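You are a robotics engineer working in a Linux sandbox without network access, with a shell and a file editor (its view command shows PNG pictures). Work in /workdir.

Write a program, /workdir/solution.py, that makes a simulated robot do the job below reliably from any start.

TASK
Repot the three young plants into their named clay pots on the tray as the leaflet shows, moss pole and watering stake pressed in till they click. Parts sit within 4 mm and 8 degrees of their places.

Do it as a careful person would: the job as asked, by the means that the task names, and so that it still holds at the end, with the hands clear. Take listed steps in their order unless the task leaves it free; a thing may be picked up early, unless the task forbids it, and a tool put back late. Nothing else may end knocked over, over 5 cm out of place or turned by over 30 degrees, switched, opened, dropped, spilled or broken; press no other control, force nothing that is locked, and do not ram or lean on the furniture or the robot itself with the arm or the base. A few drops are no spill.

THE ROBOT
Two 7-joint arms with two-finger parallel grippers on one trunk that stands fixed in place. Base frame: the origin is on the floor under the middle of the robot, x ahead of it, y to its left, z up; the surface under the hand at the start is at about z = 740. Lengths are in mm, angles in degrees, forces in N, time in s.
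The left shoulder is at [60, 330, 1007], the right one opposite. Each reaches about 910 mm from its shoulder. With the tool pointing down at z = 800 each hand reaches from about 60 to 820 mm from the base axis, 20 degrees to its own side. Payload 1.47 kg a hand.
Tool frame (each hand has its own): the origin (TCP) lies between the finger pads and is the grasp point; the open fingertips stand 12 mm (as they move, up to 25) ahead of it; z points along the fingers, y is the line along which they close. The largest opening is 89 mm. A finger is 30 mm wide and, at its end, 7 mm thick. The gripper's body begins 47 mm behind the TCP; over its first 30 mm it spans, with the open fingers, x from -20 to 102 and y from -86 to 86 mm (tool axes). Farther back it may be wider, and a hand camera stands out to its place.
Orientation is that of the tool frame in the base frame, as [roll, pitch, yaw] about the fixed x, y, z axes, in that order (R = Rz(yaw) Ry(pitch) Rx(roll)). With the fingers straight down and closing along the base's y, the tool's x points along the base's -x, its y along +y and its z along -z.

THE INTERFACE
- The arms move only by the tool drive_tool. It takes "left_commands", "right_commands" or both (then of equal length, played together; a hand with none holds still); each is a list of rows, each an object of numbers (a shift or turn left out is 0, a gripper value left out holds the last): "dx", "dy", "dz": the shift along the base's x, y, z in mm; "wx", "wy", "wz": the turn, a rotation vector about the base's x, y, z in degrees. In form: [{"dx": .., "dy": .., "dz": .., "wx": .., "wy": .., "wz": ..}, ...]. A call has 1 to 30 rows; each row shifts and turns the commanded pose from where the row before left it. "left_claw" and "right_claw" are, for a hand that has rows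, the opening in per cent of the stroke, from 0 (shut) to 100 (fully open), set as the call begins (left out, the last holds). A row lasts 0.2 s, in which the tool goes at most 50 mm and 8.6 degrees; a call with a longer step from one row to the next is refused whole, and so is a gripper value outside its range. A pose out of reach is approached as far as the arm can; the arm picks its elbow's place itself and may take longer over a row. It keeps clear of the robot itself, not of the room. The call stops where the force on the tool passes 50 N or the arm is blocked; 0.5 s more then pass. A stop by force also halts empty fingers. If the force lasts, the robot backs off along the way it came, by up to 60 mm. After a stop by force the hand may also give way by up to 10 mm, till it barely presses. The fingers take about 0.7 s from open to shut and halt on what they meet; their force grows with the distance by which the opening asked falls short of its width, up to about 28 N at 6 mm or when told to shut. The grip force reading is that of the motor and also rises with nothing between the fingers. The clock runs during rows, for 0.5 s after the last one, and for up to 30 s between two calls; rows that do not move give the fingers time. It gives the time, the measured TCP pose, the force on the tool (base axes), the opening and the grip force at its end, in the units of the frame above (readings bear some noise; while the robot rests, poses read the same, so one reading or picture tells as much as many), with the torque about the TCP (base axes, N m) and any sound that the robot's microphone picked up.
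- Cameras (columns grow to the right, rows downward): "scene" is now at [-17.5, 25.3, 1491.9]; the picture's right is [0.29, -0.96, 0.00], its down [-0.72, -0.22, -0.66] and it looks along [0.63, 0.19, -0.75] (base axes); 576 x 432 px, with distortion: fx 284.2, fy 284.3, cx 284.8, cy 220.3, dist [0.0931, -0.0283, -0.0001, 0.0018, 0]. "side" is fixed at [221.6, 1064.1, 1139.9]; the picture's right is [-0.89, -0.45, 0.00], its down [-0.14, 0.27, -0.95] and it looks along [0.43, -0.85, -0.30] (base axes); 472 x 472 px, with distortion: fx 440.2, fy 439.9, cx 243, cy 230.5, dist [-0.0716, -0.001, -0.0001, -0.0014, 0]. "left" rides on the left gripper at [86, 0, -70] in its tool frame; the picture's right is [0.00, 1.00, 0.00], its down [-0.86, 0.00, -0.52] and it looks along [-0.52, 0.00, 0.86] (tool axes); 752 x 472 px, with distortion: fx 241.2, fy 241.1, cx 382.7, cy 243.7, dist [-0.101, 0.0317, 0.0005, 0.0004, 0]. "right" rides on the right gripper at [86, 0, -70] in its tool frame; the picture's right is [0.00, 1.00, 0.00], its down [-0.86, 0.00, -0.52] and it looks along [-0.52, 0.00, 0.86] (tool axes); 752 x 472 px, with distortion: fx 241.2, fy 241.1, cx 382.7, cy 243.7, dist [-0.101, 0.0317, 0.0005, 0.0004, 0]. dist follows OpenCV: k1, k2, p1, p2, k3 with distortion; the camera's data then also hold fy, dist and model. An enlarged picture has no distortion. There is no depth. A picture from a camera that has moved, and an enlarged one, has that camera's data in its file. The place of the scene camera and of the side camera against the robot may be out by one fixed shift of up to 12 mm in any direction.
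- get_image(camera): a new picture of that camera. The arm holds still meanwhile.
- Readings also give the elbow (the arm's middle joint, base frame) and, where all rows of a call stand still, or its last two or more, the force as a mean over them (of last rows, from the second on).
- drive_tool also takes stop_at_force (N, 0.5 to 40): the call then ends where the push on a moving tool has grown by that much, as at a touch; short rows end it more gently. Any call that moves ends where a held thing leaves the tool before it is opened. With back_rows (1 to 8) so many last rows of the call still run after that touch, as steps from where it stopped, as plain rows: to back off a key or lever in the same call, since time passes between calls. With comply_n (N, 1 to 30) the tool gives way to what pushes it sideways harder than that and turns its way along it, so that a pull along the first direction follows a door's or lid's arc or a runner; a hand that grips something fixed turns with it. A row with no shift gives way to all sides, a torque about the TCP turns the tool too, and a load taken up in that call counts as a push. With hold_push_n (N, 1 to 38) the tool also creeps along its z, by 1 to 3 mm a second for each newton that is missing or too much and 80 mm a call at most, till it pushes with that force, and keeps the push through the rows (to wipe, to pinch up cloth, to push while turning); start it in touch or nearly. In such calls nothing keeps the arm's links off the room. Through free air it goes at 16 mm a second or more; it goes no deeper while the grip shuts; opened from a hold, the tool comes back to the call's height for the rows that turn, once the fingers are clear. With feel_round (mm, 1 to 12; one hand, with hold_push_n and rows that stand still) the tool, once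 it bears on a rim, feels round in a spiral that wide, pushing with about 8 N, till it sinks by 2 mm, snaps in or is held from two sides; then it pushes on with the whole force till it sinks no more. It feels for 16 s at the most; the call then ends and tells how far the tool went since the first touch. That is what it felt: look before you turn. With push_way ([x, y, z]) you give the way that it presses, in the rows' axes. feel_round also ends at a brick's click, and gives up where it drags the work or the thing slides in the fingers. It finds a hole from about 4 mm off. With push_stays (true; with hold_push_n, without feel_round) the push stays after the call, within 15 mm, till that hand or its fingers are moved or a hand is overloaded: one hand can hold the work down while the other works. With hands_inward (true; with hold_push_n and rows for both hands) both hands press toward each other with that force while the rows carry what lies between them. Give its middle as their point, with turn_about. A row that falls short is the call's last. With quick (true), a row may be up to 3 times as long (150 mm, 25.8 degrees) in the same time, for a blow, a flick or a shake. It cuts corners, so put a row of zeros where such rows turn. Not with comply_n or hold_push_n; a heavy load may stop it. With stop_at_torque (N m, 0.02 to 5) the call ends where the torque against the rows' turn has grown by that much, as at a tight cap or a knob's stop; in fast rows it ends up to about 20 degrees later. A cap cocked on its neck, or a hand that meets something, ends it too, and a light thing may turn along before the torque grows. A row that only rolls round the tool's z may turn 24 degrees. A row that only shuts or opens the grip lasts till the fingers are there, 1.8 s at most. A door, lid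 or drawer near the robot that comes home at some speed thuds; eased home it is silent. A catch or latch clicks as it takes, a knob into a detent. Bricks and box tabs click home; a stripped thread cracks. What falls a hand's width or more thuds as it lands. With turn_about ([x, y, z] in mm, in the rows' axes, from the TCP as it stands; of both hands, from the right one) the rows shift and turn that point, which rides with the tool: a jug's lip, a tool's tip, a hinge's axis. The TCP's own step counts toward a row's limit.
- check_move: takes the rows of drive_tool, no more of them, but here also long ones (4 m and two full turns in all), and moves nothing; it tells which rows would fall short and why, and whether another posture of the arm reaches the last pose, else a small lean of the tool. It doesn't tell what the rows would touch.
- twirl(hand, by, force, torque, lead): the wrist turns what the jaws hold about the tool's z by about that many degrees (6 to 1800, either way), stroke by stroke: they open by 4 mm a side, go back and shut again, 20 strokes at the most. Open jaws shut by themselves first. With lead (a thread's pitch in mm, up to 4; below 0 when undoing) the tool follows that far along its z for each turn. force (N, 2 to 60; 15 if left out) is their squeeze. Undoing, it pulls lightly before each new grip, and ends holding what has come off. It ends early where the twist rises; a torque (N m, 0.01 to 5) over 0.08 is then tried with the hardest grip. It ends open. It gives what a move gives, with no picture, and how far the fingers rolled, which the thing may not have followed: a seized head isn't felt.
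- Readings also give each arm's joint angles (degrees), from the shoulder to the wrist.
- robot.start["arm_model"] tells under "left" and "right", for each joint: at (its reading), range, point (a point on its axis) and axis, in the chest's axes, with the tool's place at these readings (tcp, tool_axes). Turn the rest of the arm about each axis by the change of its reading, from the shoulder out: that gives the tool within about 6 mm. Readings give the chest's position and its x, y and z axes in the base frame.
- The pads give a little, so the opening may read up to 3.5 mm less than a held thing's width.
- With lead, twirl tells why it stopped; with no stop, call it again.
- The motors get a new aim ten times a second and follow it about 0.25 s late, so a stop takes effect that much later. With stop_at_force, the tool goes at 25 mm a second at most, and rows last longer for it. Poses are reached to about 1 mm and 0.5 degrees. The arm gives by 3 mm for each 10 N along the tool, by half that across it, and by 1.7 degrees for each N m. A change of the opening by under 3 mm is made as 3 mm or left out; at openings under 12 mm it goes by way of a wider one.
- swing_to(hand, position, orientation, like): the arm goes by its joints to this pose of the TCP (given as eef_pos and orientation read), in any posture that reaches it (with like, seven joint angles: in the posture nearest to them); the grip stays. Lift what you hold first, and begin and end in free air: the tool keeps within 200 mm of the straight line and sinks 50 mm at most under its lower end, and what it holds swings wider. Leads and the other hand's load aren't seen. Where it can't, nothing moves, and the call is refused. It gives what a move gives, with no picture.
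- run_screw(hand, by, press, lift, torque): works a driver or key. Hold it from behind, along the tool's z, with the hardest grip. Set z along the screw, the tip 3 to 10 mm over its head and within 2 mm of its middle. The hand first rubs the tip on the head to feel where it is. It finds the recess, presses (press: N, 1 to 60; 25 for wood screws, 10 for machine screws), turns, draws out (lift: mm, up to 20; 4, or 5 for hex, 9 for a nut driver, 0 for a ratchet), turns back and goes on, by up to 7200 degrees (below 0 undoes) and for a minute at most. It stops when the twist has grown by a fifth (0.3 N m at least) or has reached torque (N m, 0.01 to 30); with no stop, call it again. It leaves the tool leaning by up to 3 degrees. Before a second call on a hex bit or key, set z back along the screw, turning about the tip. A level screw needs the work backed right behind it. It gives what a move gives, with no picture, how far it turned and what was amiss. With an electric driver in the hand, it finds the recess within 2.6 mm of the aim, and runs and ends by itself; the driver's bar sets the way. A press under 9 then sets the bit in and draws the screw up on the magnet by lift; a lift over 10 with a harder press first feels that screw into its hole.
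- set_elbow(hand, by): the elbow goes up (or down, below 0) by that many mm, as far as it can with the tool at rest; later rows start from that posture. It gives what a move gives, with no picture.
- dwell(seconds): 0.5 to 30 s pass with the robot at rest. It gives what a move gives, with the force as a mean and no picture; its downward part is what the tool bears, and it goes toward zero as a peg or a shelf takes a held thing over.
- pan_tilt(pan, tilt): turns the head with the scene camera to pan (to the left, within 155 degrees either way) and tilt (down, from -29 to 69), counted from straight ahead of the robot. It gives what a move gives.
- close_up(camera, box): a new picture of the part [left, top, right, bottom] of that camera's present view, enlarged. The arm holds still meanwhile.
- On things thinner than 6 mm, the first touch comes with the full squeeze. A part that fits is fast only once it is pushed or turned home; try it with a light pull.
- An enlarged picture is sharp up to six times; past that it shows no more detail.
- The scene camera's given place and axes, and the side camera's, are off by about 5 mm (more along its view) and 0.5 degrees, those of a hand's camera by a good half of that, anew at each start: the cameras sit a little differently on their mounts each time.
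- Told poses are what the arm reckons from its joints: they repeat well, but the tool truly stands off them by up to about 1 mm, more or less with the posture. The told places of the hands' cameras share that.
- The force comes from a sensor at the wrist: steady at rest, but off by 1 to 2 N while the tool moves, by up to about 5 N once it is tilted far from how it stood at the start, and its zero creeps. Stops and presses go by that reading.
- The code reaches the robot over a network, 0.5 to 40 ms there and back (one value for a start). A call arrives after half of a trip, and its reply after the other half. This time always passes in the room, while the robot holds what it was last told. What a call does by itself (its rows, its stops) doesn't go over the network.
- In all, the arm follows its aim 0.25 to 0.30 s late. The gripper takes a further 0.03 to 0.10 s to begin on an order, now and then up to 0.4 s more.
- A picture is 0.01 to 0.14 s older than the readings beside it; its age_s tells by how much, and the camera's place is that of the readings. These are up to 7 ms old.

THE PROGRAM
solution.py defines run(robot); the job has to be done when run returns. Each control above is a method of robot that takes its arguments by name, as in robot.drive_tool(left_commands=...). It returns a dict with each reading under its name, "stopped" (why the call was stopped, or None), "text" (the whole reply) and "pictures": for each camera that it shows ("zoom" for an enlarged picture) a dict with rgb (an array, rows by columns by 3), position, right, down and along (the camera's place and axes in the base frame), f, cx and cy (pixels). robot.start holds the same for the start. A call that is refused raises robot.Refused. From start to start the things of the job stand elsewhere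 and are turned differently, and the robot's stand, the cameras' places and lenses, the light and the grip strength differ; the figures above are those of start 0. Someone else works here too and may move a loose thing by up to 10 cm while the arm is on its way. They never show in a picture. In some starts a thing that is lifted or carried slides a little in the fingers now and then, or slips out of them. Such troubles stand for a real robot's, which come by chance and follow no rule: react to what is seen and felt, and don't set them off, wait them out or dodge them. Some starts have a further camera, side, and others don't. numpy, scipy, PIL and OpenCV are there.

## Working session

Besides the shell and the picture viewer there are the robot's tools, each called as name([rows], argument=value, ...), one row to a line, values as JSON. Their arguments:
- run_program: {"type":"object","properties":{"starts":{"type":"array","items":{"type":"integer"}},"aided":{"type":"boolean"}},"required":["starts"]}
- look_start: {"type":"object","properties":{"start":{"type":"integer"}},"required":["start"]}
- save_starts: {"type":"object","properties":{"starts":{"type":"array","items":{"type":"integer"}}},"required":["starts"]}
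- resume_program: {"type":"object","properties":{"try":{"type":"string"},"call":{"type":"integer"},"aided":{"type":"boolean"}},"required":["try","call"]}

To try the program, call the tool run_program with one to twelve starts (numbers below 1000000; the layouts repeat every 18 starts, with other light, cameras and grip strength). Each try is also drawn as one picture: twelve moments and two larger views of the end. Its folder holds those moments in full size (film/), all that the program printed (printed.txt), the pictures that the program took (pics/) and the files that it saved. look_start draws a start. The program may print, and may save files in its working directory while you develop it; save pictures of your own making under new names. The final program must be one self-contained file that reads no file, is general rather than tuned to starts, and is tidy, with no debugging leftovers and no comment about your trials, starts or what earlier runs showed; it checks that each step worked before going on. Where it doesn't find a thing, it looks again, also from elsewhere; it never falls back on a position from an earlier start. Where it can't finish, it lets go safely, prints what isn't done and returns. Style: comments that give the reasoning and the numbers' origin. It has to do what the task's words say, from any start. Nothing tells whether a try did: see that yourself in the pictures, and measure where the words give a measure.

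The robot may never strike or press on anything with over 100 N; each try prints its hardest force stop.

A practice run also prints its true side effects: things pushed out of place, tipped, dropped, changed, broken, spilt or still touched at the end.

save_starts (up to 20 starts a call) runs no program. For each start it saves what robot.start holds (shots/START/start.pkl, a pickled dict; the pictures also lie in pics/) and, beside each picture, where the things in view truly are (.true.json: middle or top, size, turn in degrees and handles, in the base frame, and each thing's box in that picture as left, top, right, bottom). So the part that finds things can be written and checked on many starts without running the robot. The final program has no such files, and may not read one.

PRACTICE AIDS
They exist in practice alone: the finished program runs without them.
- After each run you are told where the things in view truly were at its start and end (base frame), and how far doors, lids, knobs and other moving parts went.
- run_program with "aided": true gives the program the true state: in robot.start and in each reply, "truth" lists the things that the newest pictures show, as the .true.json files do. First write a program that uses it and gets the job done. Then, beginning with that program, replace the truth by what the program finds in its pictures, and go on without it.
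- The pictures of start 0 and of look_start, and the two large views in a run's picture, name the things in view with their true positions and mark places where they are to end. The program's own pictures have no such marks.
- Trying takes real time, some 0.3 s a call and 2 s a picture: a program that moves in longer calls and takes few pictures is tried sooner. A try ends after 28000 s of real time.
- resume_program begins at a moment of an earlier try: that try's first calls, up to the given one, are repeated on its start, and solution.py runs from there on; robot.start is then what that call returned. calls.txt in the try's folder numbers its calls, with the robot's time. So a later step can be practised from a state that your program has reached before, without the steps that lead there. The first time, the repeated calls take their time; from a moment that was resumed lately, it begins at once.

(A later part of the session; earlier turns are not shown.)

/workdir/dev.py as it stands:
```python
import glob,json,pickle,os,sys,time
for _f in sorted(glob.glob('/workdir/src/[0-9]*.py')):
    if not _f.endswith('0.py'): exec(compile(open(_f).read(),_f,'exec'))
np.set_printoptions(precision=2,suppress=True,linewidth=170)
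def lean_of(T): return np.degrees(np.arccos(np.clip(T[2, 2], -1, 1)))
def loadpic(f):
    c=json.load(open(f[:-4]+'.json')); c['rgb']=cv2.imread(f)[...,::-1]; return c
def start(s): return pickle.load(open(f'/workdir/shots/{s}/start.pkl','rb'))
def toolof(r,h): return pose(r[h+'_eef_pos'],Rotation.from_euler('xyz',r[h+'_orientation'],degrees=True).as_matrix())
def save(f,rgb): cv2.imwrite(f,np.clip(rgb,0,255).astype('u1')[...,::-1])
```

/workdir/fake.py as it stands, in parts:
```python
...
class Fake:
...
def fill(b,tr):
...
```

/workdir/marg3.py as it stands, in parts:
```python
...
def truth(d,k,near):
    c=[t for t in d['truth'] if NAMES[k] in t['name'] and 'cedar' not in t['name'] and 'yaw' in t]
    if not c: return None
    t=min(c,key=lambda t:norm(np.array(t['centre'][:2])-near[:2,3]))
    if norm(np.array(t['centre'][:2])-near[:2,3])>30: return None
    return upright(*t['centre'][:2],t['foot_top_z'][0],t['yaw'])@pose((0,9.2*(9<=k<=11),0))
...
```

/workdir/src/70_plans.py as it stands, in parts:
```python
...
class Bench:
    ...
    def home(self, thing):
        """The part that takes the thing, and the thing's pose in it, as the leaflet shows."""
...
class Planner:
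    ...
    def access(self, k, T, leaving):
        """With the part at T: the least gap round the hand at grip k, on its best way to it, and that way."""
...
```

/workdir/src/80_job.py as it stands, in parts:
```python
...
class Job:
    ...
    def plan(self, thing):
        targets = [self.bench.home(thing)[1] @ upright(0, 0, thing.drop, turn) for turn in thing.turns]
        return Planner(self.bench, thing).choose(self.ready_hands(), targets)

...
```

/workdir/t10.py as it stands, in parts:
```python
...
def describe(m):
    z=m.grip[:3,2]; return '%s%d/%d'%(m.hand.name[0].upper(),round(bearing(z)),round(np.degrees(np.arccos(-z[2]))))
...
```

run_program(starts=[90,91,92,93,94,95,96,97,98,99,100,101], aided=true)

```text
start 90: the program ran to its end; ended at 701 s after 372 calls; force stops 0; side effects: none; picture: runs/047_start90/film.png
truly, at the start (base frame, mm): windowsill tray middle [724.0, 231.0, 750.0], turned -90.0 degrees; terracotta windowsill pot middle [717.0, 583.0, 790.0], turned 16.0 degrees; drain disc middle [582.0, 313.0, 755.0], turned 23.0 degrees; young monstera middle [790.0, -140.0, 861.0], turned -15.0 degrees; cream windowsill pot middle [384.0, 504.0, 790.0], turned -98.0 degrees; drain disc middle [602.0, 227.0, 755.0], turned -93.0 degrees; young money tree middle [679.0, -112.0, 856.0], turned -15.0 degrees; slate windowsill pot middle [430.0, 219.0, 790.0], turned -81.0 degrees; drain disc middle [600.0, 78.0, 755.0], turned -71.0 degrees; young elephant ear middle [568.0, -81.0, 872.0], turned -15.0 degrees; moss pole middle [502.0, 93.0, 857.0], turned -94.0 degrees; watering stake middle [442.0, 97.0, 808.0], turned -94.0 degrees; cane block middle [472.0, 95.0, 759.0], turned -94.0 degrees; cedar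 slat middle [525.0, -415.0, 750.0], turned -88.0 degrees; nursery pack middle [681.0, -102.0, 777.0], turned -105.0 degrees; cedar slat middle [577.0, -419.0, 750.0], turned -91.0 degrees
truly, at the end (base frame, mm): windowsill tray middle [724.0, 231.0, 750.0], turned -90.0 degrees; terracotta windowsill pot middle [725.0, 366.0, 794.0], turned 89.0 degrees; drain disc middle [726.0, 363.0, 764.0], turned 26.0 degrees; young monstera middle [718.0, 366.0, 869.0], turned -91.0 degrees; cream windowsill pot middle [724.0, 231.0, 794.0], turned -92.0 degrees; drain disc middle [727.0, 231.0, 764.0], turned -59.0 degrees; young money tree middle [713.0, 232.0, 865.0], turned -91.0 degrees; slate windowsill pot middle [723.0, 95.0, 794.0], turned -90.0 degrees; drain disc middle [725.0, 95.0, 764.0], turned -60.0 degrees; young elephant ear middle [728.0, 88.0, 881.0], turned 20.0 degrees; moss pole middle [749.0, 364.0, 908.0], turned -90.0 degrees; watering stake middle [718.0, 117.0, 859.0], turned -44.0 degrees
All three plants are repotted.

start 91: the program ran to its end; ended at 917 s after 454 calls; force stops 0; side effects: none; picture: runs/047_start91/film.png
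truly, at the start (base frame, mm): windowsill tray middle [728.0, 67.0, 750.0], turned -89.0 degrees; terracotta windowsill pot middle [741.0, 418.0, 790.0], turned -91.0 degrees; drain disc middle [550.0, 157.0, 755.0], turned 18.0 degrees; young monstera middle [796.0, -237.0, 861.0], turned 24.0 degrees; cream windowsill pot middle [482.0, 494.0, 790.0], turned 152.0 degrees; drain disc middle [586.0, 14.0, 755.0], turned -6.0 degrees; young money tree middle [692.0, -284.0, 856.0], turned 24.0 degrees; slate windowsill pot middle [418.0, 183.0, 790.0], turned -19.0 degrees; drain disc middle [386.0, -42.0, 755.0], turned -78.0 degrees; young elephant ear middle [587.0, -330.0, 872.0], turned 24.0 degrees; moss pole middle [589.0, -92.0, 857.0], turned -93.0 degrees; watering stake middle [529.0, -88.0, 808.0], turned -93.0 degrees; cane block middle [559.0, -90.0, 759.0], turned -93.0 degrees; cedar slat middle [525.0, -565.0, 750.0], turned -88.0 degrees; nursery pack middle [688.0, -275.0, 777.0], turned -66.0 degrees; cedar slat middle [577.0, -569.0, 750.0], turned -91.0 degrees
truly, at the end (base frame, mm): windowsill tray middle [728.0, 67.0, 750.0], turned -89.0 degrees; terracotta windowsill pot middle [726.0, 201.0, 794.0], turned -90.0 degrees; drain disc middle [723.0, 202.0, 764.0], turned 26.0 degrees; young monstera middle [719.0, 203.0, 869.0], turned -93.0 degrees; cream windowsill pot middle [728.0, 66.0, 794.0], turned 88.0 degrees; drain disc middle [727.0, 66.0, 764.0], turned 1.0 degrees; young money tree middle [719.0, 67.0, 865.0], turned -89.0 degrees; slate windowsill pot middle [731.0, -69.0, 794.0], turned -93.0 degrees; drain disc middle [732.0, -67.0, 764.0], turned -62.0 degrees; young elephant ear middle [735.0, -75.0, 881.0],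 turned 19.0 degrees; moss pole middle [750.0, 201.0, 908.0], turned -63.0 degrees; watering stake middle [725.0, -46.0, 859.0], turned -103.0 degrees
truly, parts that move: brown carton right wall turns from 90 (shut) to 0 (open) degrees: 2 at the start, 2 to 2 on the way, 2 at the end; brown carton right bottom flap turns from 90 (shut) to 0 (open) degrees: -0 at the start, -0 to -0 on the way, -0 at the end; brown carton back wall turns from 90 (shut) to 0 (open) degrees: 178 at the start, 178 to 178 on the way, 178 at the end; brown carton back top flap turns from 90 (shut) to 0 (open) degrees: 0 at the start, 0 to 0 on the way, 0 at the end
Looking again, as the monstera is not where it was.
Looking again, as not to be found: monstera.
All three plants are repotted.

start 92: the program ran to its end; ended at 1080 s after 476 calls; force stops 0; side effects: none; picture: runs/047_start92/film.png
truly, at the start (base frame, mm): windowsill tray middle [708.0, 206.0, 750.0], turned -90.0 degrees; terracotta windowsill pot middle [707.0, 538.0, 790.0], turned 10.0 degrees; drain disc middle [494.0, 525.0, 755.0], turned 143.0 degrees; young monstera middle [812.0, -101.0, 861.0], turned 5.0 degrees; cream windowsill pot middle [496.0, 410.0, 790.0], turned -89.0 degrees; drain disc middle [567.0, 211.0, 755.0], turned 15.0 degrees; young money tree middle [698.0, -113.0, 856.0], turned 5.0 degrees; slate windowsill pot middle [416.0, 256.0, 790.0], turned -56.0 degrees; drain disc middle [453.0, 123.0, 755.0], turned 149.0 degrees; young elephant ear middle [583.0, -123.0, 872.0], turned 5.0 degrees; moss pole middle [594.0, 26.0, 857.0], turned -96.0 degrees; watering stake middle [534.0, 33.0, 808.0], turned -96.0 degrees; cane block middle [564.0, 30.0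, 759.0], turned -96.0 degrees; nursery pack middle [697.0, -103.0, 777.0], turned -85.0 degrees; cedar slat middle [525.0, -415.0, 750.0], turned -88.0 degrees; cedar slat middle [577.0, -419.0, 750.0], turned -91.0 degrees
truly, at the end (base frame, mm): windowsill tray middle [707.0, 206.0, 750.0], turned -90.0 degrees; terracotta windowsill pot middle [710.0, 344.0, 797.0], turned 87.0 degrees; drain disc middle [706.0, 343.0, 767.0], turned 151.0 degrees; young monstera middle [624.0, 253.0, 828.0], turned 33.0 degrees; cream windowsill pot middle [708.0, 208.0, 794.0], turned -94.0 degrees; drain disc middle [709.0, 207.0, 764.0], turned 29.0 degrees; young money tree middle [700.0, 207.0, 865.0], turned -92.0 degrees; slate windowsill pot middle [708.0, 71.0, 794.0], turned -91.0 degrees; drain disc middle [708.0, 72.0, 764.0], turned 151.0 degrees; young elephant ear middle [711.0, 63.0, 881.0], turned 21.0 degrees; moss pole middle [594.0, 26.0, 857.0], turned -96.0 degrees; watering stake middle [534.0, 33.0, 808.0], turned -96.0 degrees
Looking again, as the fingers met something on their way to the monstera.
Looking again, as the monstera is not where it was.
Looking again, as the monstera is not where it was.
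Looking again, as not to be found: monstera.
Looking again, as not to be found: monstera.
Looking again, as not to be found: monstera.
Not in place: monstera, moss pole, watering stake.

start 93: the program ran to its end; ended at 927 s after 416 calls; force stops 0; side effects: none; picture: runs/047_start93/film.png
truly, at the start (base frame, mm): windowsill tray middle [734.0, 100.0, 750.0], turned -93.0 degrees; terracotta windowsill pot middle [733.0, 515.0, 790.0], turned -88.0 degrees; drain disc middle [579.0, 96.0, 755.0], turned -100.0 degrees; young monstera middle [748.0, -232.0, 861.0], turned -3.0 degrees; cream windowsill pot middle [553.0, 427.0, 790.0], turned -30.0 degrees; drain disc middle [506.0, 4.0, 755.0], turned -85.0 degrees; young money tree middle [634.0, -226.0, 856.0], turned -3.0 degrees; slate windowsill pot middle [472.0, 270.0, 790.0], turned -103.0 degrees; drain disc middle [452.0, 136.0, 755.0], turned -75.0 degrees; young elephant ear middle [519.0, -218.0, 872.0], turned -3.0 degrees; moss pole middle [594.0, -109.0, 857.0], turned -101.0 degrees; watering stake middle [535.0, -98.0, 808.0], turned -101.0 degrees; nursery pack middle [634.0, -216.0, 777.0], turned -93.0 degrees; cane block middle [565.0, -104.0, 759.0], turned -101.0 degrees; cedar slat middle [525.0, -565.0, 750.0], turned -88.0 degrees; cedar slat middle [577.0, -569.0, 750.0], turned -91.0 degrees
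truly, at the end (base frame, mm): windowsill tray middle [734.0, 100.0, 750.0], turned -93.0 degrees; terracotta windowsill pot middle [742.0, 234.0, 794.0], turned -90.0 degrees; drain disc middle [733.0, 99.0, 764.0], turned -92.0 degrees; young monstera middle [729.0, -671.0, 802.0], turned 47.0 degrees; cream windowsill pot middle [734.0, 100.0, 794.0], turned -93.0 degrees; drain disc middle [727.0, -35.0, 764.0], turned -100.0 degrees; young money tree middle [724.0, 101.0, 865.0], turned -93.0 degrees; slate windowsill pot middle [727.0, -36.0, 794.0], turned -93.0 degrees; drain disc middle [741.0, 234.0, 764.0], turned -62.0 degrees; young elephant ear middle [730.0, -43.0, 881.0], turned 18.0 degrees; moss pole middle [594.0, -109.0, 857.0], turned -101.0 degrees; watering stake middle [535.0, -98.0, 808.0], turned -101.0 degrees
Looking again, as the slate pot is not where it was.
Looking again, as the monstera is not where it was.
Looking again, as not to be found: monstera.
Looking again, as not to be found: monstera.
Looking again, as not to be found: monstera.
Not in place: monstera, moss pole, watering stake.

start 94: the program ran to its end; ended at 878 s after 379 calls; force stops 0; side effects: rp monstera is still touched; picture: runs/047_start94/film.png
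truly, at the start (base frame, mm): windowsill tray middle [726.0, 153.0, 750.0], turned -89.0 degrees; terracotta windowsill pot middle [681.0, 556.0, 790.0], turned 20.0 degrees; drain disc middle [586.0, 183.0, 755.0], turned 4.0 degrees; young monstera middle [715.0, -182.0, 861.0], turned 12.0 degrees; cream windowsill pot middle [395.0, 428.0, 790.0], turned 117.0 degrees; drain disc middle [494.0, 128.0, 755.0], turned 69.0 degrees; young money tree middle [604.0, -207.0, 856.0], turned 12.0 degrees; slate windowsill pot middle [459.0, 266.0, 790.0], turned -101.0 degrees; drain disc middle [584.0, 66.0, 755.0], turned -17.0 degrees; young elephant ear middle [491.0, -230.0, 872.0], turned 12.0 degrees; moss pole middle [524.0, -30.0, 857.0], turned -84.0 degrees; watering stake middle [464.0, -36.0, 808.0], turned -84.0 degrees; nursery pack middle [602.0, -197.0, 777.0], turned -78.0 degrees; cane block middle [494.0, -33.0, 759.0], turned -84.0 degrees; cedar slat middle [525.0, -515.0, 750.0], turned -88.0 degrees; cedar slat middle [577.0, -519.0, 750.0], turned -91.0 degrees
truly, at the end (base frame, mm): windowsill tray middle [726.0, 153.0, 750.0], turned -89.0 degrees; terracotta windowsill pot middle [724.0, 287.0, 794.0], turned 89.0 degrees; drain disc middle [725.0, 286.0, 764.0], turned 3.0 degrees; young monstera middle [217.0, 784.0, 1078.0], turned -71.0 degrees; cream windowsill pot middle [726.0, 153.0, 794.0], turned 91.0 degrees; drain disc middle [726.0, 153.0, 764.0], turned 93.0 degrees; young money tree middle [715.0, 153.0, 865.0], turned -89.0 degrees; slate windowsill pot middle [727.0, 18.0, 794.0], turned -89.0 degrees; young elephant ear middle [731.0, 9.0, 881.0], turned 21.0 degrees; moss pole middle [524.0, -30.0, 857.0], turned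 -84.0 degrees; watering stake middle [464.0, -36.0, 808.0], turned -84.0 degrees
Looking again, as the money tree is not where it was.
Looking again, as the monstera is not where it was.
Looking again, as not to be found: monstera.
Looking again, as not to be found: monstera.
Looking again, as not to be found: monstera.
Not in place: monstera, moss pole, watering stake.

start 95: the program ran to its end; ended at 771 s after 326 calls; force stops 0; side effects: none; picture: runs/047_start95/film.png
truly, at the start (base frame, mm): windowsill tray middle [708.0, 243.0, 750.0], turned -88.0 degrees; terracotta windowsill pot middle [683.0, 608.0, 790.0], turned -29.0 degrees; drain disc middle [537.0, 303.0, 755.0], turned -140.0 degrees; young monstera middle [811.0, -164.0, 861.0], turned -21.0 degrees; cream windowsill pot middle [477.0, 608.0, 790.0], turned -3.0 degrees; drain disc middle [397.0, 219.0, 755.0], turned 0.0 degrees; young money tree middle [704.0, -123.0, 856.0], turned -21.0 degrees; slate windowsill pot middle [456.0, 458.0, 790.0], turned -176.0 degrees; drain disc middle [492.0, -24.0, 755.0], turned -13.0 degrees; young elephant ear middle [597.0, -80.0, 872.0], turned -21.0 degrees; moss pole middle [535.0, 137.0, 857.0], turned -99.0 degrees; watering stake middle [476.0, 146.0, 808.0], turned -99.0 degrees; cane block middle [505.0, 141.0, 759.0], turned -99.0 degrees; cedar slat middle [525.0, -415.0, 750.0], turned -88.0 degrees; cedar slat middle [577.0, -419.0, 750.0], turned -91.0 degrees; nursery pack middle [708.0, -114.0, 777.0], turned -111.0 degrees
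truly, at the end (base frame, mm): windowsill tray middle [708.0, 243.0, 750.0], turned -88.0 degrees; terracotta windowsill pot middle [703.0, 378.0, 794.0], turned -88.0 degrees; drain disc middle [703.0, 378.0, 764.0], turned -150.0 degrees; young monstera middle [419.0, -608.0, 784.0], turned -7.0 degrees; cream windowsill pot middle [707.0, 242.0, 794.0], turned -90.0 degrees; drain disc middle [707.0, 243.0, 764.0], turned 2.0 degrees; young money tree middle [698.0, 243.0, 865.0], turned -88.0 degrees; slate windowsill pot middle [713.0, 108.0, 794.0], turned 90.0 degrees; drain disc middle [714.0, 108.0, 764.0], turned 2.0 degrees; young elephant ear middle [717.0, 100.0, 881.0], turned 23.0 degrees; moss pole middle [535.0, 137.0, 857.0], turned -99.0 degrees; watering stake middle [476.0, 146.0, 808.0], turned -99.0 degrees
Looking again, as the monstera is not where it was.
Looking again, as not to be found: monstera.
Looking again, as not to be found: monstera.
Looking again, as not to be found: monstera.
Not in place: monstera, moss pole, watering stake.

start 96: the program ran to its end; ended at 799 s after 407 calls; force stops 0; side effects: none; picture: runs/047_start96/film.png
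truly, at the start (base frame, mm): windowsill tray middle [708.0, 133.0, 750.0], turned -90.0 degrees; terracotta windowsill pot middle [708.0, 437.0, 790.0], turned 170.0 degrees; drain disc middle [379.0, 15.0, 755.0], turned -104.0 degrees; young monstera middle [682.0, -172.0, 861.0], turned 6.0 degrees; cream windowsill pot middle [439.0, 461.0, 790.0], turned 96.0 degrees; drain disc middle [557.0, 98.0, 755.0], turned 175.0 degrees; young money tree middle [568.0, -186.0, 856.0], turned 6.0 degrees; slate windowsill pot middle [523.0, 264.0, 790.0], turned 46.0 degrees; drain disc middle [860.0, -30.0, 755.0], turned 93.0 degrees; young elephant ear middle [453.0, -197.0, 872.0], turned 6.0 degrees; moss pole middle [586.0, -40.0, 857.0], turned -99.0 degrees; watering stake middle [527.0, -31.0, 808.0], turned -99.0 degrees; nursery pack middle [567.0, -176.0, 777.0], turned -84.0 degrees; cane block middle [556.0, -36.0, 759.0], turned -99.0 degrees
truly, at the end (base frame, mm): windowsill tray middle [708.0, 133.0, 750.0], turned -90.0 degrees; terracotta windowsill pot middle [708.0, 270.0, 794.0], turned 89.0 degrees; drain disc middle [707.0, 133.0, 764.0], turned -120.0 degrees; young monstera middle [700.0, 270.0, 869.0], turned -87.0 degrees; cream windowsill pot middle [707.0, 134.0, 794.0], turned 89.0 degrees; drain disc middle [708.0, 268.0, 764.0], turned 177.0 degrees; young money tree middle [698.0, 132.0, 865.0], turned -91.0 degrees; slate windowsill pot middle [708.0, -2.0, 794.0], turned 93.0 degrees; drain disc middle [708.0, -2.0, 764.0], turned 90.0 degrees; young elephant ear middle [711.0, -10.0, 881.0], turned 20.0 degrees; moss pole middle [730.0, 271.0, 908.0], turned -72.0 degrees; watering stake middle [701.0, 20.0, 859.0], turned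 -55.0 degrees
truly, parts that move: brown carton right bottom flap turns from 90 (shut) to 0 (open) degrees: -0 at the start, -0 to -0 on the way, -0 at the end; brown carton right wall turns from 90 (shut) to 0 (open) degrees: 2 at the start, 2 to 2 on the way, 2 at the end
Looking again, as the monstera is not where it was.
All three plants are repotted.

start 97: the program ran to its end; ended at 886 s after 369 calls; force stops 0; side effects: none; picture: runs/047_start97/film.png
truly, at the start (base frame, mm): windowsill tray middle [729.0, 95.0, 750.0], turned -91.0 degrees; terracotta windowsill pot middle [722.0, 425.0, 790.0], turned 166.0 degrees; drain disc middle [593.0, 136.0, 755.0], turned -7.0 degrees; young monstera middle [831.0, -211.0, 861.0], turned 13.0 degrees; cream windowsill pot middle [599.0, 571.0, 790.0], turned 5.0 degrees; drain disc middle [599.0, 456.0, 755.0], turned -111.0 degrees; young money tree middle [720.0, -239.0, 856.0], turned 13.0 degrees; slate windowsill pot middle [493.0, 253.0, 790.0], turned 94.0 degrees; drain disc middle [552.0, 41.0, 755.0], turned -136.0 degrees; young elephant ear middle [608.0, -264.0, 872.0], turned 13.0 degrees; moss pole middle [542.0, -58.0, 857.0], turned -86.0 degrees; watering stake middle [482.0, -63.0, 808.0], turned -86.0 degrees; cane block middle [512.0, -60.0, 759.0], turned -86.0 degrees; nursery pack middle [718.0, -229.0, 777.0], turned -77.0 degrees; cedar slat middle [525.0, -515.0, 750.0], turned -88.0 degrees
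truly, at the end (base frame, mm): windowsill tray middle [729.0, 95.0, 750.0], turned -91.0 degrees; terracotta windowsill pot middle [733.0, 231.0, 794.0], turned 89.0 degrees; drain disc middle [729.0, 94.0, 764.0], turned -3.0 degrees; young monstera middle [292.0, -851.0, 853.0], turned 80.0 degrees; cream windowsill pot middle [728.0, 93.0, 794.0], turned -92.0 degrees; drain disc middle [735.0, 228.0, 764.0], turned -122.0 degrees; young money tree middle [720.0, 93.0, 865.0], turned -93.0 degrees; slate windowsill pot middle [727.0, -41.0, 794.0], turned 88.0 degrees; drain disc middle [727.0, -42.0, 764.0], turned -153.0 degrees; young elephant ear middle [731.0, -50.0, 881.0], turned 20.0 degrees; moss pole middle [542.0, -58.0, 857.0], turned -86.0 degrees; watering stake middle [482.0, -63.0, 808.0], turned -86.0 degrees
Looking again, as the drain disc for the cream pot is not where it was.
Looking again, as the monstera is not where it was.
Looking again, as not to be found: monstera.
Looking again, as not to be found: monstera.
Looking again, as not to be found: monstera.
Not in place: monstera, moss pole, watering stake.

start 98: the program ran to its end; ended at 767 s after 334 calls; force stops 0; side effects: none; picture: runs/047_start98/film.png
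truly, at the start (base frame, mm): windowsill tray middle [739.0, 149.0, 750.0], turned -90.0 degrees; terracotta windowsill pot middle [722.0, 512.0, 790.0], turned 61.0 degrees; drain disc middle [604.0, 173.0, 755.0], turned -25.0 degrees; young monstera middle [826.0, -283.0, 861.0], turned -20.0 degrees; cream windowsill pot middle [490.0, 503.0, 790.0], turned -81.0 degrees; drain disc middle [589.0, 83.0, 755.0], turned -105.0 degrees; young money tree middle [718.0, -245.0, 856.0], turned -20.0 degrees; slate windowsill pot middle [505.0, 326.0, 790.0], turned -87.0 degrees; drain disc middle [459.0, 84.0, 755.0], turned 105.0 degrees; young elephant ear middle [610.0, -205.0, 872.0], turned -20.0 degrees; moss pole middle [617.0, -48.0, 857.0], turned -67.0 degrees; watering stake middle [562.0, -72.0, 808.0], turned -67.0 degrees; cane block middle [590.0, -60.0, 759.0], turned -67.0 degrees; nursery pack middle [722.0, -236.0, 777.0], turned -110.0 degrees; cedar slat middle [525.0, -515.0, 750.0], turned -88.0 degrees; cedar slat middle [577.0, -519.0, 750.0], turned -91.0 degrees
truly, at the end (base frame, mm): windowsill tray middle [739.0, 149.0, 750.0], turned -90.0 degrees; terracotta windowsill pot middle [740.0, 283.0, 794.0], turned 91.0 degrees; drain disc middle [739.0, 284.0, 764.0], turned -32.0 degrees; young monstera middle [389.0, -659.0, 779.0], turned -42.0 degrees; cream windowsill pot middle [740.0, 149.0, 794.0], turned -90.0 degrees; drain disc middle [740.0, 15.0, 764.0], turned -92.0 degrees; young money tree middle [731.0, 149.0, 865.0], turned -91.0 degrees; slate windowsill pot middle [740.0, 15.0, 794.0], turned -90.0 degrees; drain disc middle [743.0, 149.0, 764.0], turned 118.0 degrees; young elephant ear middle [744.0, 7.0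, 881.0], turned 21.0 degrees; moss pole middle [617.0, -48.0, 857.0], turned -67.0 degrees; watering stake middle [562.0, -72.0, 808.0], turned -67.0 degrees
Looking again, as the monstera is not where it was.
Looking again, as not to be found: monstera.
Looking again, as not to be found: monstera.
Looking again, as not to be found: monstera.
Not in place: monstera, moss pole, watering stake.

start 99: the program ran to its end; ended at 1237 s after 601 calls; force stops 0; side effects: none; picture: runs/047_start99/film.png
truly, at the start (base frame, mm): windowsill tray middle [724.0, 155.0, 750.0], turned -93.0 degrees; terracotta windowsill pot middle [716.0, 461.0, 790.0], turned -151.0 degrees; drain disc middle [601.0, 242.0, 755.0], turned -174.0 degrees; young monstera middle [728.0, -213.0, 861.0], turned -4.0 degrees; cream windowsill pot middle [521.0, 527.0, 790.0], turned -29.0 degrees; drain disc middle [437.0, 154.0, 755.0], turned -81.0 degrees; young money tree middle [614.0, -206.0, 856.0], turned -4.0 degrees; slate windowsill pot middle [519.0, 352.0, 790.0], turned 170.0 degrees; drain disc middle [581.0, 76.0, 755.0], turned 45.0 degrees; young elephant ear middle [499.0, -197.0, 872.0], turned -4.0 degrees; moss pole middle [579.0, -48.0, 857.0], turned -62.0 degrees; watering stake middle [526.0, -76.0, 808.0], turned -62.0 degrees; nursery pack middle [614.0, -196.0, 777.0], turned -94.0 degrees; cane block middle [552.0, -62.0, 759.0], turned -62.0 degrees; cedar slat middle [525.0, -515.0, 750.0], turned -88.0 degrees; cedar slat middle [577.0, -519.0, 750.0], turned -91.0 degrees
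truly, at the end (base frame, mm): windowsill tray middle [724.0, 155.0, 750.0], turned -93.0 degrees; terracotta windowsill pot middle [731.0, 291.0, 794.0], turned -93.0 degrees; drain disc middle [729.0, 293.0, 764.0], turned -177.0 degrees; young monstera middle [725.0, 293.0, 869.0], turned -91.0 degrees; cream windowsill pot middle [725.0, 155.0, 794.0], turned -89.0 degrees; drain disc middle [726.0, 155.0, 764.0], turned -91.0 degrees; young money tree middle [715.0, 157.0, 865.0], turned -93.0 degrees; slate windowsill pot middle [717.0, 21.0, 794.0], turned 87.0 degrees; drain disc middle [717.0, 21.0, 764.0], turned 58.0 degrees; young elephant ear middle [721.0, 12.0, 881.0], turned 17.0 degrees; moss pole middle [756.0, 293.0, 908.0], turned -75.0 degrees; watering stake middle [712.0, 42.0, 859.0], turned -31.0 degrees
Looking again, as the monstera is not where it was.
Looking again, as not to be found: monstera.
Looking again, as the monstera is not where it was.
Looking again, as not to be found: monstera.
All three plants are repotted.

start 100: the program ran to its end; ended at 816 s after 364 calls; force stops 0; side effects: none; picture: runs/047_start100/film.png
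truly, at the start (base frame, mm): windowsill tray middle [720.0, 230.0, 750.0], turned -90.0 degrees; terracotta windowsill pot middle [687.0, 597.0, 790.0], turned -163.0 degrees; drain disc middle [378.0, 94.0, 755.0], turned 63.0 degrees; young monstera middle [819.0, -67.0, 861.0], turned 1.0 degrees; cream windowsill pot middle [454.0, 592.0, 790.0], turned -64.0 degrees; drain disc middle [611.0, 211.0, 755.0], turned -171.0 degrees; young money tree middle [704.0, -70.0, 856.0], turned 1.0 degrees; slate windowsill pot middle [479.0, 304.0, 790.0], turned -84.0 degrees; drain disc middle [491.0, 165.0, 755.0], turned 123.0 degrees; young elephant ear middle [589.0, -71.0, 872.0], turned 1.0 degrees; moss pole middle [591.0, 45.0, 857.0], turned -89.0 degrees; watering stake middle [531.0, 44.0, 808.0], turned -89.0 degrees; cane block middle [561.0, 45.0, 759.0], turned -89.0 degrees; nursery pack middle [704.0, -60.0, 777.0], turned -89.0 degrees; cedar slat middle [525.0, -415.0, 750.0], turned -88.0 degrees; cedar slat middle [577.0, -419.0, 750.0], turned -91.0 degrees
truly, at the end (base frame, mm): windowsill tray middle [720.0, 230.0, 750.0], turned -90.0 degrees; terracotta windowsill pot middle [720.0, 365.0, 794.0], turned -91.0 degrees; drain disc middle [721.0, 95.0, 764.0], turned 31.0 degrees; young monstera middle [437.0, -841.0, 779.0], turned -21.0 degrees; cream windowsill pot middle [720.0, 230.0, 794.0], turned -90.0 degrees; drain disc middle [721.0, 365.0, 764.0], turned -180.0 degrees; young money tree middle [708.0, 230.0, 865.0], turned -90.0 degrees; slate windowsill pot middle [721.0, 95.0, 794.0], turned -90.0 degrees; drain disc middle [722.0, 230.0, 764.0], turned 118.0 degrees; young elephant ear middle [723.0, 87.0, 881.0],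 turned 20.0 degrees; moss pole middle [591.0, 45.0, 857.0], turned -89.0 degrees; watering stake middle [531.0, 44.0, 808.0], turned -89.0 degrees
Looking again, as the monstera is not where it was.
Looking again, as not to be found: monstera.
Looking again, as not to be found: monstera.
Looking again, as not to be found: monstera.
Not in place: monstera, moss pole, watering stake.

start 101: the program ran to its end; ended at 1334 s after 627 calls; force stops 0; side effects: none; picture: runs/047_start101/film.png
truly, at the start (base frame, mm): windowsill tray middle [732.0, 73.0, 750.0], turned 88.0 degrees; terracotta windowsill pot middle [654.0, 481.0, 790.0], turned 93.0 degrees; drain disc middle [665.0, 359.0, 755.0], turned 169.0 degrees; young monstera middle [791.0, -233.0, 861.0], turned -4.0 degrees; cream windowsill pot middle [508.0, 479.0, 790.0], turned -5.0 degrees; drain disc middle [484.0, 162.0, 755.0], turned 140.0 degrees; young money tree middle [677.0, -226.0, 856.0], turned -4.0 degrees; slate windowsill pot middle [553.0, 331.0, 790.0], turned -171.0 degrees; drain disc middle [513.0, 64.0, 755.0], turned 62.0 degrees; young elephant ear middle [562.0, -216.0, 872.0], turned -4.0 degrees; moss pole middle [571.0, -90.0, 857.0], turned -76.0 degrees; watering stake middle [513.0, -104.0, 808.0], turned -76.0 degrees; cane block middle [542.0, -97.0, 759.0], turned -76.0 degrees; nursery pack middle [678.0, -216.0, 777.0], turned -94.0 degrees; cedar slat middle [525.0, -515.0, 750.0], turned -88.0 degrees
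truly, at the end (base frame, mm): windowsill tray middle [732.0, 73.0, 750.0], turned 88.0 degrees; terracotta windowsill pot middle [737.0, 208.0, 794.0], turned 86.0 degrees; drain disc middle [735.0, 209.0, 764.0], turned 178.0 degrees; young monstera middle [730.0, 208.0, 869.0], turned -91.0 degrees; cream windowsill pot middle [733.0, 73.0, 794.0], turned -94.0 degrees; drain disc middle [733.0, 73.0, 764.0], turned 115.0 degrees; young money tree middle [724.0, 73.0, 865.0], turned -93.0 degrees; slate windowsill pot middle [726.0, -62.0, 794.0], turned 86.0 degrees; drain disc middle [726.0, -63.0, 764.0], turned 60.0 degrees; young elephant ear middle [730.0, -70.0, 881.0], turned 19.0 degrees; moss pole middle [761.0, 207.0, 908.0], turned -46.0 degrees; watering stake middle [720.0, -41.0, 859.0], turned -83.0 degrees
truly, parts that move: brown carton right bottom flap turns from 90 (shut) to 0 (open) degrees: -0 at the start, -0 to -0 on the way, -0 at the end; brown carton right wall turns from 90 (shut) to 0 (open) degrees: 2 at the start, 2 to 2 on the way, 2 at the end; brown carton back wall turns from 90 (shut) to 0 (open) degrees: 178 at the start, 178 to 178 on the way, 178 at the end; brown carton back bottom flap turns from 90 (shut) to 0 (open) degrees: 0 at the start, 0 to 0 on the way, 0 at the end
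Looking again, as the cream pot is not where it was.
Looking again, as the elephant ear did not come along as it was taken.
Looking again, as the monstera is not where it was.
Looking again, as the fingers met something on their way to the monstera.
Looking again, as the monstera is not where it was.
Looking again, as not to be found: monstera.
Looking again, as not to be found: monstera, money tree.
All three plants are repotted.
```

```bash
cd /workdir && for s in 90 91 92 93 94 95 96 97 98 99 100 101; do echo "== $s"; grep -- '--- monstera\|TROUBLE.*monstera\|ENDLABEL\|perched.*True' runs/047_start$s/log.txt | cut -c1-110 | uniq | head -9; done; grep -A16 -- '--- monstera' runs/047_start95/log.txt | cut -c1-160
```

```text
== 90
--- monstera right az 5 tilt 70 t STOPOVER [ 490. -180.] c229 t415
--- monstera left az 5 tilt 70 t STOPOVER [560. 240.] c254 t486
--- monstera left az 51 tilt 89 t final c276 t529
ENDLABEL [0, 0, 0] ['err [ 1 -1  0] y0', 'err [ 0 -1  0] y0', 'err [0 1 0] y0'] 0
== 91
--- monstera right az -40 tilt 60 t STOPOVER [420. 240.] c229 t430
--- monstera left az 5 tilt 70 t final c256 t495
!!! TROUBLE the monstera is not where it was c282 t540
!!! TROUBLE not to be found: monstera c310 t613
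--- monstera left az -30 tilt 70 t STOPOVER [700. 450.] c326 t698
--- monstera left az 2 tilt 84 t final c346 t737
ENDLABEL [-1, -1, 0] ['err [1 1 0] y0', 'err [1 0 0] y0', 'err [0 1 0] y2'] 0
== 92
--- monstera right az 5 tilt 70 t STOPOVER [ 420. -250.] c259 t456
!!! TROUBLE the fingers met something on their way to the monstera c267 t474
--- monstera right az 4 tilt 77 t STOPOVER [560. 310.] c286 t517
!!! TROUBLE the monstera is not where it was c308 t588
--- monstera left az -45 tilt 70 t STOPOVER [490. 590.] c325 t647
--- monstera left az -40 tilt 60 t STOPOVER [420. 450.] c345 t692
--- monstera left az 5 tilt 70 t final c364 t723
!!! TROUBLE the monstera is not where it was c385 t763
!!! TROUBLE not to be found: monstera c413 t834
== 93
--- monstera right az 5 tilt 70 t STOPOVER [560.  30.] c300 t549
!!! TROUBLE the monstera is not where it was c324 t599
!!! TROUBLE not to be found: monstera c353 t675
!!! TROUBLE not to be found: monstera c381 t781
!!! TROUBLE not to be found: monstera c409 t890
ENDLABEL [0, 0, 1] ['err [0 0 0] y-1', 'err [0 0 0] y0', 'err [0 1 0] y0'] 0
== 94
--- monstera right az 44 tilt 75 t STOPOVER [560. 310.] c241 t465
--- monstera left az 4 tilt 77 t STOPOVER [700. 450.] c263 t527
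!!! TROUBLE the monstera is not where it was c287 t566
!!! TROUBLE not to be found: monstera c315 t636
!!! TROUBLE not to be found: monstera c343 t739
!!! TROUBLE not to be found: monstera c371 t840
ENDLABEL [0, -1, 1] ['err [0 0 0] y1', 'err [0 0 0] y0', 'err [0 0 0] y0'] 0
== 95
--- monstera right az 4 tilt 77 t STOPOVER [ 490. -180.] c211 t398
!!! TROUBLE the monstera is not where it was c234 t446
!!! TROUBLE not to be found: monstera c263 t524
!!! TROUBLE not to be found: monstera c291 t629
!!! TROUBLE not to be found: monstera c319 t734
ENDLABEL [0, 0, 0] ['err [0 0 0] y0', 'err [0 1 0] y1', 'err [0 0 0] y1'] 0
== 96
--- monstera left az 4 tilt 77 t STOPOVER [700. 520.] c244 t439
!!! TROUBLE the monstera is not where it was c267 t512
--- monstera left az -165 tilt 70 t STOPOVER [490. 590.] c282 t563
--- monstera left az 177 tilt 80 t STOPOVER [560. 590.] c302 t607
--- monstera left az 51 tilt 89 t final c321 t637
ENDLABEL [-2, -1, -1] ['err [0 0 0] y-2', 'err [0 1 0] y-1', 'err [0 1 0] y-1'] 0
== 97
--- monstera right az 4 tilt 77 t STOPOVER [ 420. -180.] c253 t502
!!! TROUBLE the monstera is not where it was c277 t567
!!! TROUBLE not to be found: monstera c306 t640
!!! TROUBLE not to be found: monstera c334 t745
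!!! TROUBLE not to be found: monstera c362 t849
ENDLABEL [0, 0, 0] ['err [0 0 0] y-1', 'err [1 0 0] y0', 'err [0 0 0] y0'] 0
== 98
--- monstera right az 5 tilt 70 t STOPOVER [ 490. -180.] c219 t394
!!! TROUBLE the monstera is not where it was c242 t440
!!! TROUBLE not to be found: monstera c271 t520
!!! TROUBLE not to be found: monstera c299 t624
!!! TROUBLE not to be found: monstera c327 t729
ENDLABEL [0, 0, 3] ['err [0 1 0] y0', 'err [0 1 0] y1', 'err [0 1 0] y2'] 0
== 99
--- monstera right az 5 tilt 70 t STOPOVER [560. 100.] c253 t455
--- monstera left az -40 tilt 60 t STOPOVER [560. 310.] c276 t529
--- monstera left az 4 tilt 77 t final c297 t565
!!! TROUBLE the monstera is not where it was c321 t602
!!! TROUBLE not to be found: monstera c349 t673
--- monstera left az -30 tilt 70 t STOPOVER [700. 450.] c365 t758
--- monstera left az 5 tilt 70 t final c384 t799
!!! TROUBLE the monstera is not where it was c406 t838
!!! TROUBLE not to be found: monstera c433 t884
== 100
--- monstera right az 5 tilt 70 t STOPOVER [ 560. -180.] c249 t449
!!! TROUBLE the monstera is not where it was c273 t496
!!! TROUBLE not to be found: monstera c301 t573
!!! TROUBLE not to be found: monstera c329 t677
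!!! TROUBLE not to be found: monstera c357 t779
ENDLABEL [0, 0, 0] ['err [0 1 0] y-1', 'err [0 1 0] y0', 'err [1 1 0] y1'] 0
== 101
--- monstera right az 4 tilt 77 t STOPOVER [560.  30.] c291 t577
!!! TROUBLE the monstera is not where it was c318 t629
--- monstera left az -120 tilt 70 t STOPOVER [490. 590.] c335 t688
--- monstera left az -90 tilt 45 t STOPOVER [490. 520.] c356 t736
--- monstera left az 5 tilt 70 t final c375 t766
!!! TROUBLE the fingers met something on their way to the monstera c381 t779
--- monstera left az 177 tilt 80 t STOPOVER [560. 450.] c399 t817
--- monstera left az 5 tilt 70 t final c420 t852
!!! TROUBLE the monstera is not where it was c444 t893
--- monstera right az 4 tilt 77 t STOPOVER [ 490. -180.] c211 t398
    entry p64 monstera ev 239 moved [-1.2 -0.7] y-1 err [0 1 0] y-1
    grasp p65 monstera ev 198 moved [-0.4 -2. ] y4 err [0 1 0] y-1
    lift p66  m 0.69/158 [ 0.9  0.3 -0.2] [ 1. -0. -1.]
  lifted c225 t431 op 23.9 gf 27.9
    load m 0.70  err [-2  1  0] y-2
    feel 4.0 stop short [-0.3 -0.5  9.1] F [ 0.   0.  -0.6] c231
    out p68 monstera ev -268 moved [0. 0.] y0 err [ 26 -40   1] y25 TILT 2
!!! TROUBLE the monstera is not where it was c234 t446
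=== survey c234 t446
   HEARD ['heard: thud'] 236
!!! TROUBLE not to be found: monstera c263 t524
=== survey c263 t524
!!! TROUBLE not to be found: monstera c291 t629
=== survey c291 t629
!!! TROUBLE not to be found: monstera c319 t734
=== labels c326 t770 [0, 0, 0] [0, -1, -1] unread 0
```

```bash
cd /workdir && cat sh.py | cut -c1-200; python3 sh.py 047_start95 65 66 67 68
```

```text
from rectv import *
def load(run): return pickle.load(open(sorted(glob.glob(f'runs/{run}*/data.pkl'),key=len)[0],'rb'))
if __name__=='__main__':
    D=load(sys.argv[1])
    if len(sys.argv)==2:
        print([(i,d['tag'],d['cam'][0],d['thing']) for i,d in enumerate(D['data'])])
    else:
        ims=[]
        for i in sys.argv[2:]:
            d=D['data'][int(i)]; im=np.ascontiguousarray(d['pic']['rgb']).copy(); cv2.putText(im,f"{i} {d['tag']}",(5,18),0,.6,(255,255,0),2); ims.append(im)
        sheet('a.png',ims,2)
```

View /workdir/a.png

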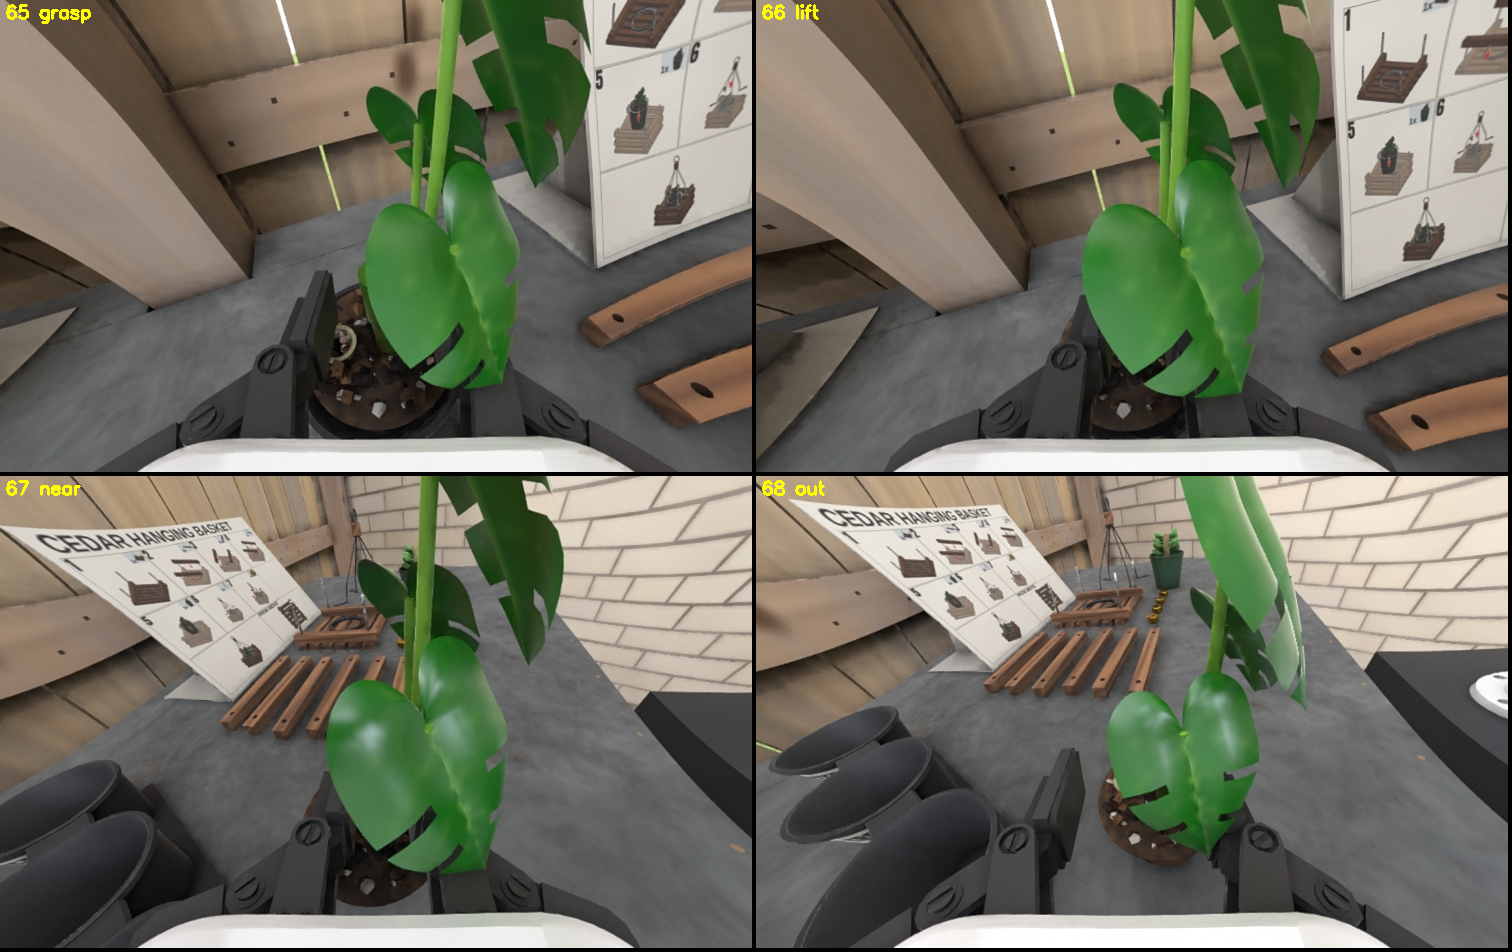

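```bash
cd /workdir && grep -A9 -- '--- monstera left az 51' runs/047_start9[06]/log.txt | cut -c18-150; cat > t81.py <<'EOF'
from t10 import *
A=[((2,), 84, 180, 105, 14, 4.5, 0), ((178,), 80, 180, 106, 14, 4.5, 1), ((-43,), 60, 180, 105, 12, 5, 0), ((-90,), 45, 180, 114, -0.5, 0, 0),
   ((51,), 89, 180, 113, 10, 10, 1), ((130,), 84, 180, 111, 11, 7, 1), ((43,), 75, 180, 101, 10, 7, 2)]
B=A+[((44,), 85, 180, 110, 11, 7, 4)]
def chain_for(N,holds):
    f=Fake(N); j=Job(f); b=j.bench; fill(b,truth(N))
    for t in (*b.pots,*b.discs,*b.plants[1:]): t.T=b.home(t)[1]
    m=b.plants[0]; m.holds=holds; m.table=None
    t0=time.time(); ms=j.plan(m)
    return ' '.join(describe(x)+'(%.0f)'%Planner(b,m).access(x.k,x.target,True)[0] for x in ms)+' %.0fs'%(time.time()-t0)
if __name__=='__main__':
  for N in range(int(sys.argv[1]),18,2): print(N,'%-42s'%chain_for(N,A),'|',chain_for(N,B),flush=True)
EOF
(python3 t81.py 0 > o1 2>&1 & python3 t81.py 1 > o2 2>&1; wait); cat o1 o2 | sort -n | cut -c1-150
```

```text
log.txt:--- monstera left az 51 tilt 89 t final c276 t529
log.txt-    entry p74 monstera ev 294 moved [ 0.6 -0.3] y1 err [ 0 -2  0] y-1
log.txt-    grasp p75 monstera ev 198 moved [-0.9  0.6] y2 err [-1 -1  0] y1
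log.txt-    lift p76  m 0.64/176 [0.6 1.5 2. ] [ 4.  0. -1.]
log.txt-  lifted c288 t548 op 33.3 gf 22.4
log.txt-    near p77 terracotta p ev 0 moved [0. 0.] y0 err [ 1 -1  0] y0
log.txt-    near p77 tray ev 37 moved [-0.4 -0.3] y0 err [ 2 -1  0] y-1
log.txt-    load m 0.67 SLID [0.3 2.4 1.7] [ 4.1 -0.1 -1.3] err [-1 -5  1] y-1
log.txt-    near p78 terracotta p ev 0 moved [0. 0.] y0 err [ 1 -1  0] y0
log.txt-    near p78 tray ev 49 moved [-0.4  0.1] y-0 err [ 2 -1  0] y-1

log.txt:--- monstera left az 51 tilt 89 t final c321 t637
log.txt-    entry p89 monstera ev 301 moved [ 0.9 -0.9] y1 err [-1  0  0] y1
log.txt-    grasp p90 monstera ev 187 moved [-0.1 -0.4] y-1 err [-1 -1  0] y0
log.txt-    lift p91  m 0.66/166 [ 0.1 -1.2 -0.5] [ 3. -0.  0.]
log.txt-  lifted c334 t660 op 32.6 gf 24.9
log.txt-    near p92 terracotta p ev 0 moved [0. 0.] y0 err [0 0 0] y0
log.txt-    near p92 tray ev 36 moved [0. 0.] y0 err [0 1 0] y0
log.txt-    load m 0.67  err [ 0 -3  1] y-4
log.txt-    near p93 terracotta p ev 0 moved [0. 0.] y0 err [0 0 0] y0
log.txt-    near p93 tray ev 46 moved [0. 0.] y0 err [0 1 0] y0
Still running in the background as job /tmp/bash_jobs.1000/0b615542876c (pid 15229).
```

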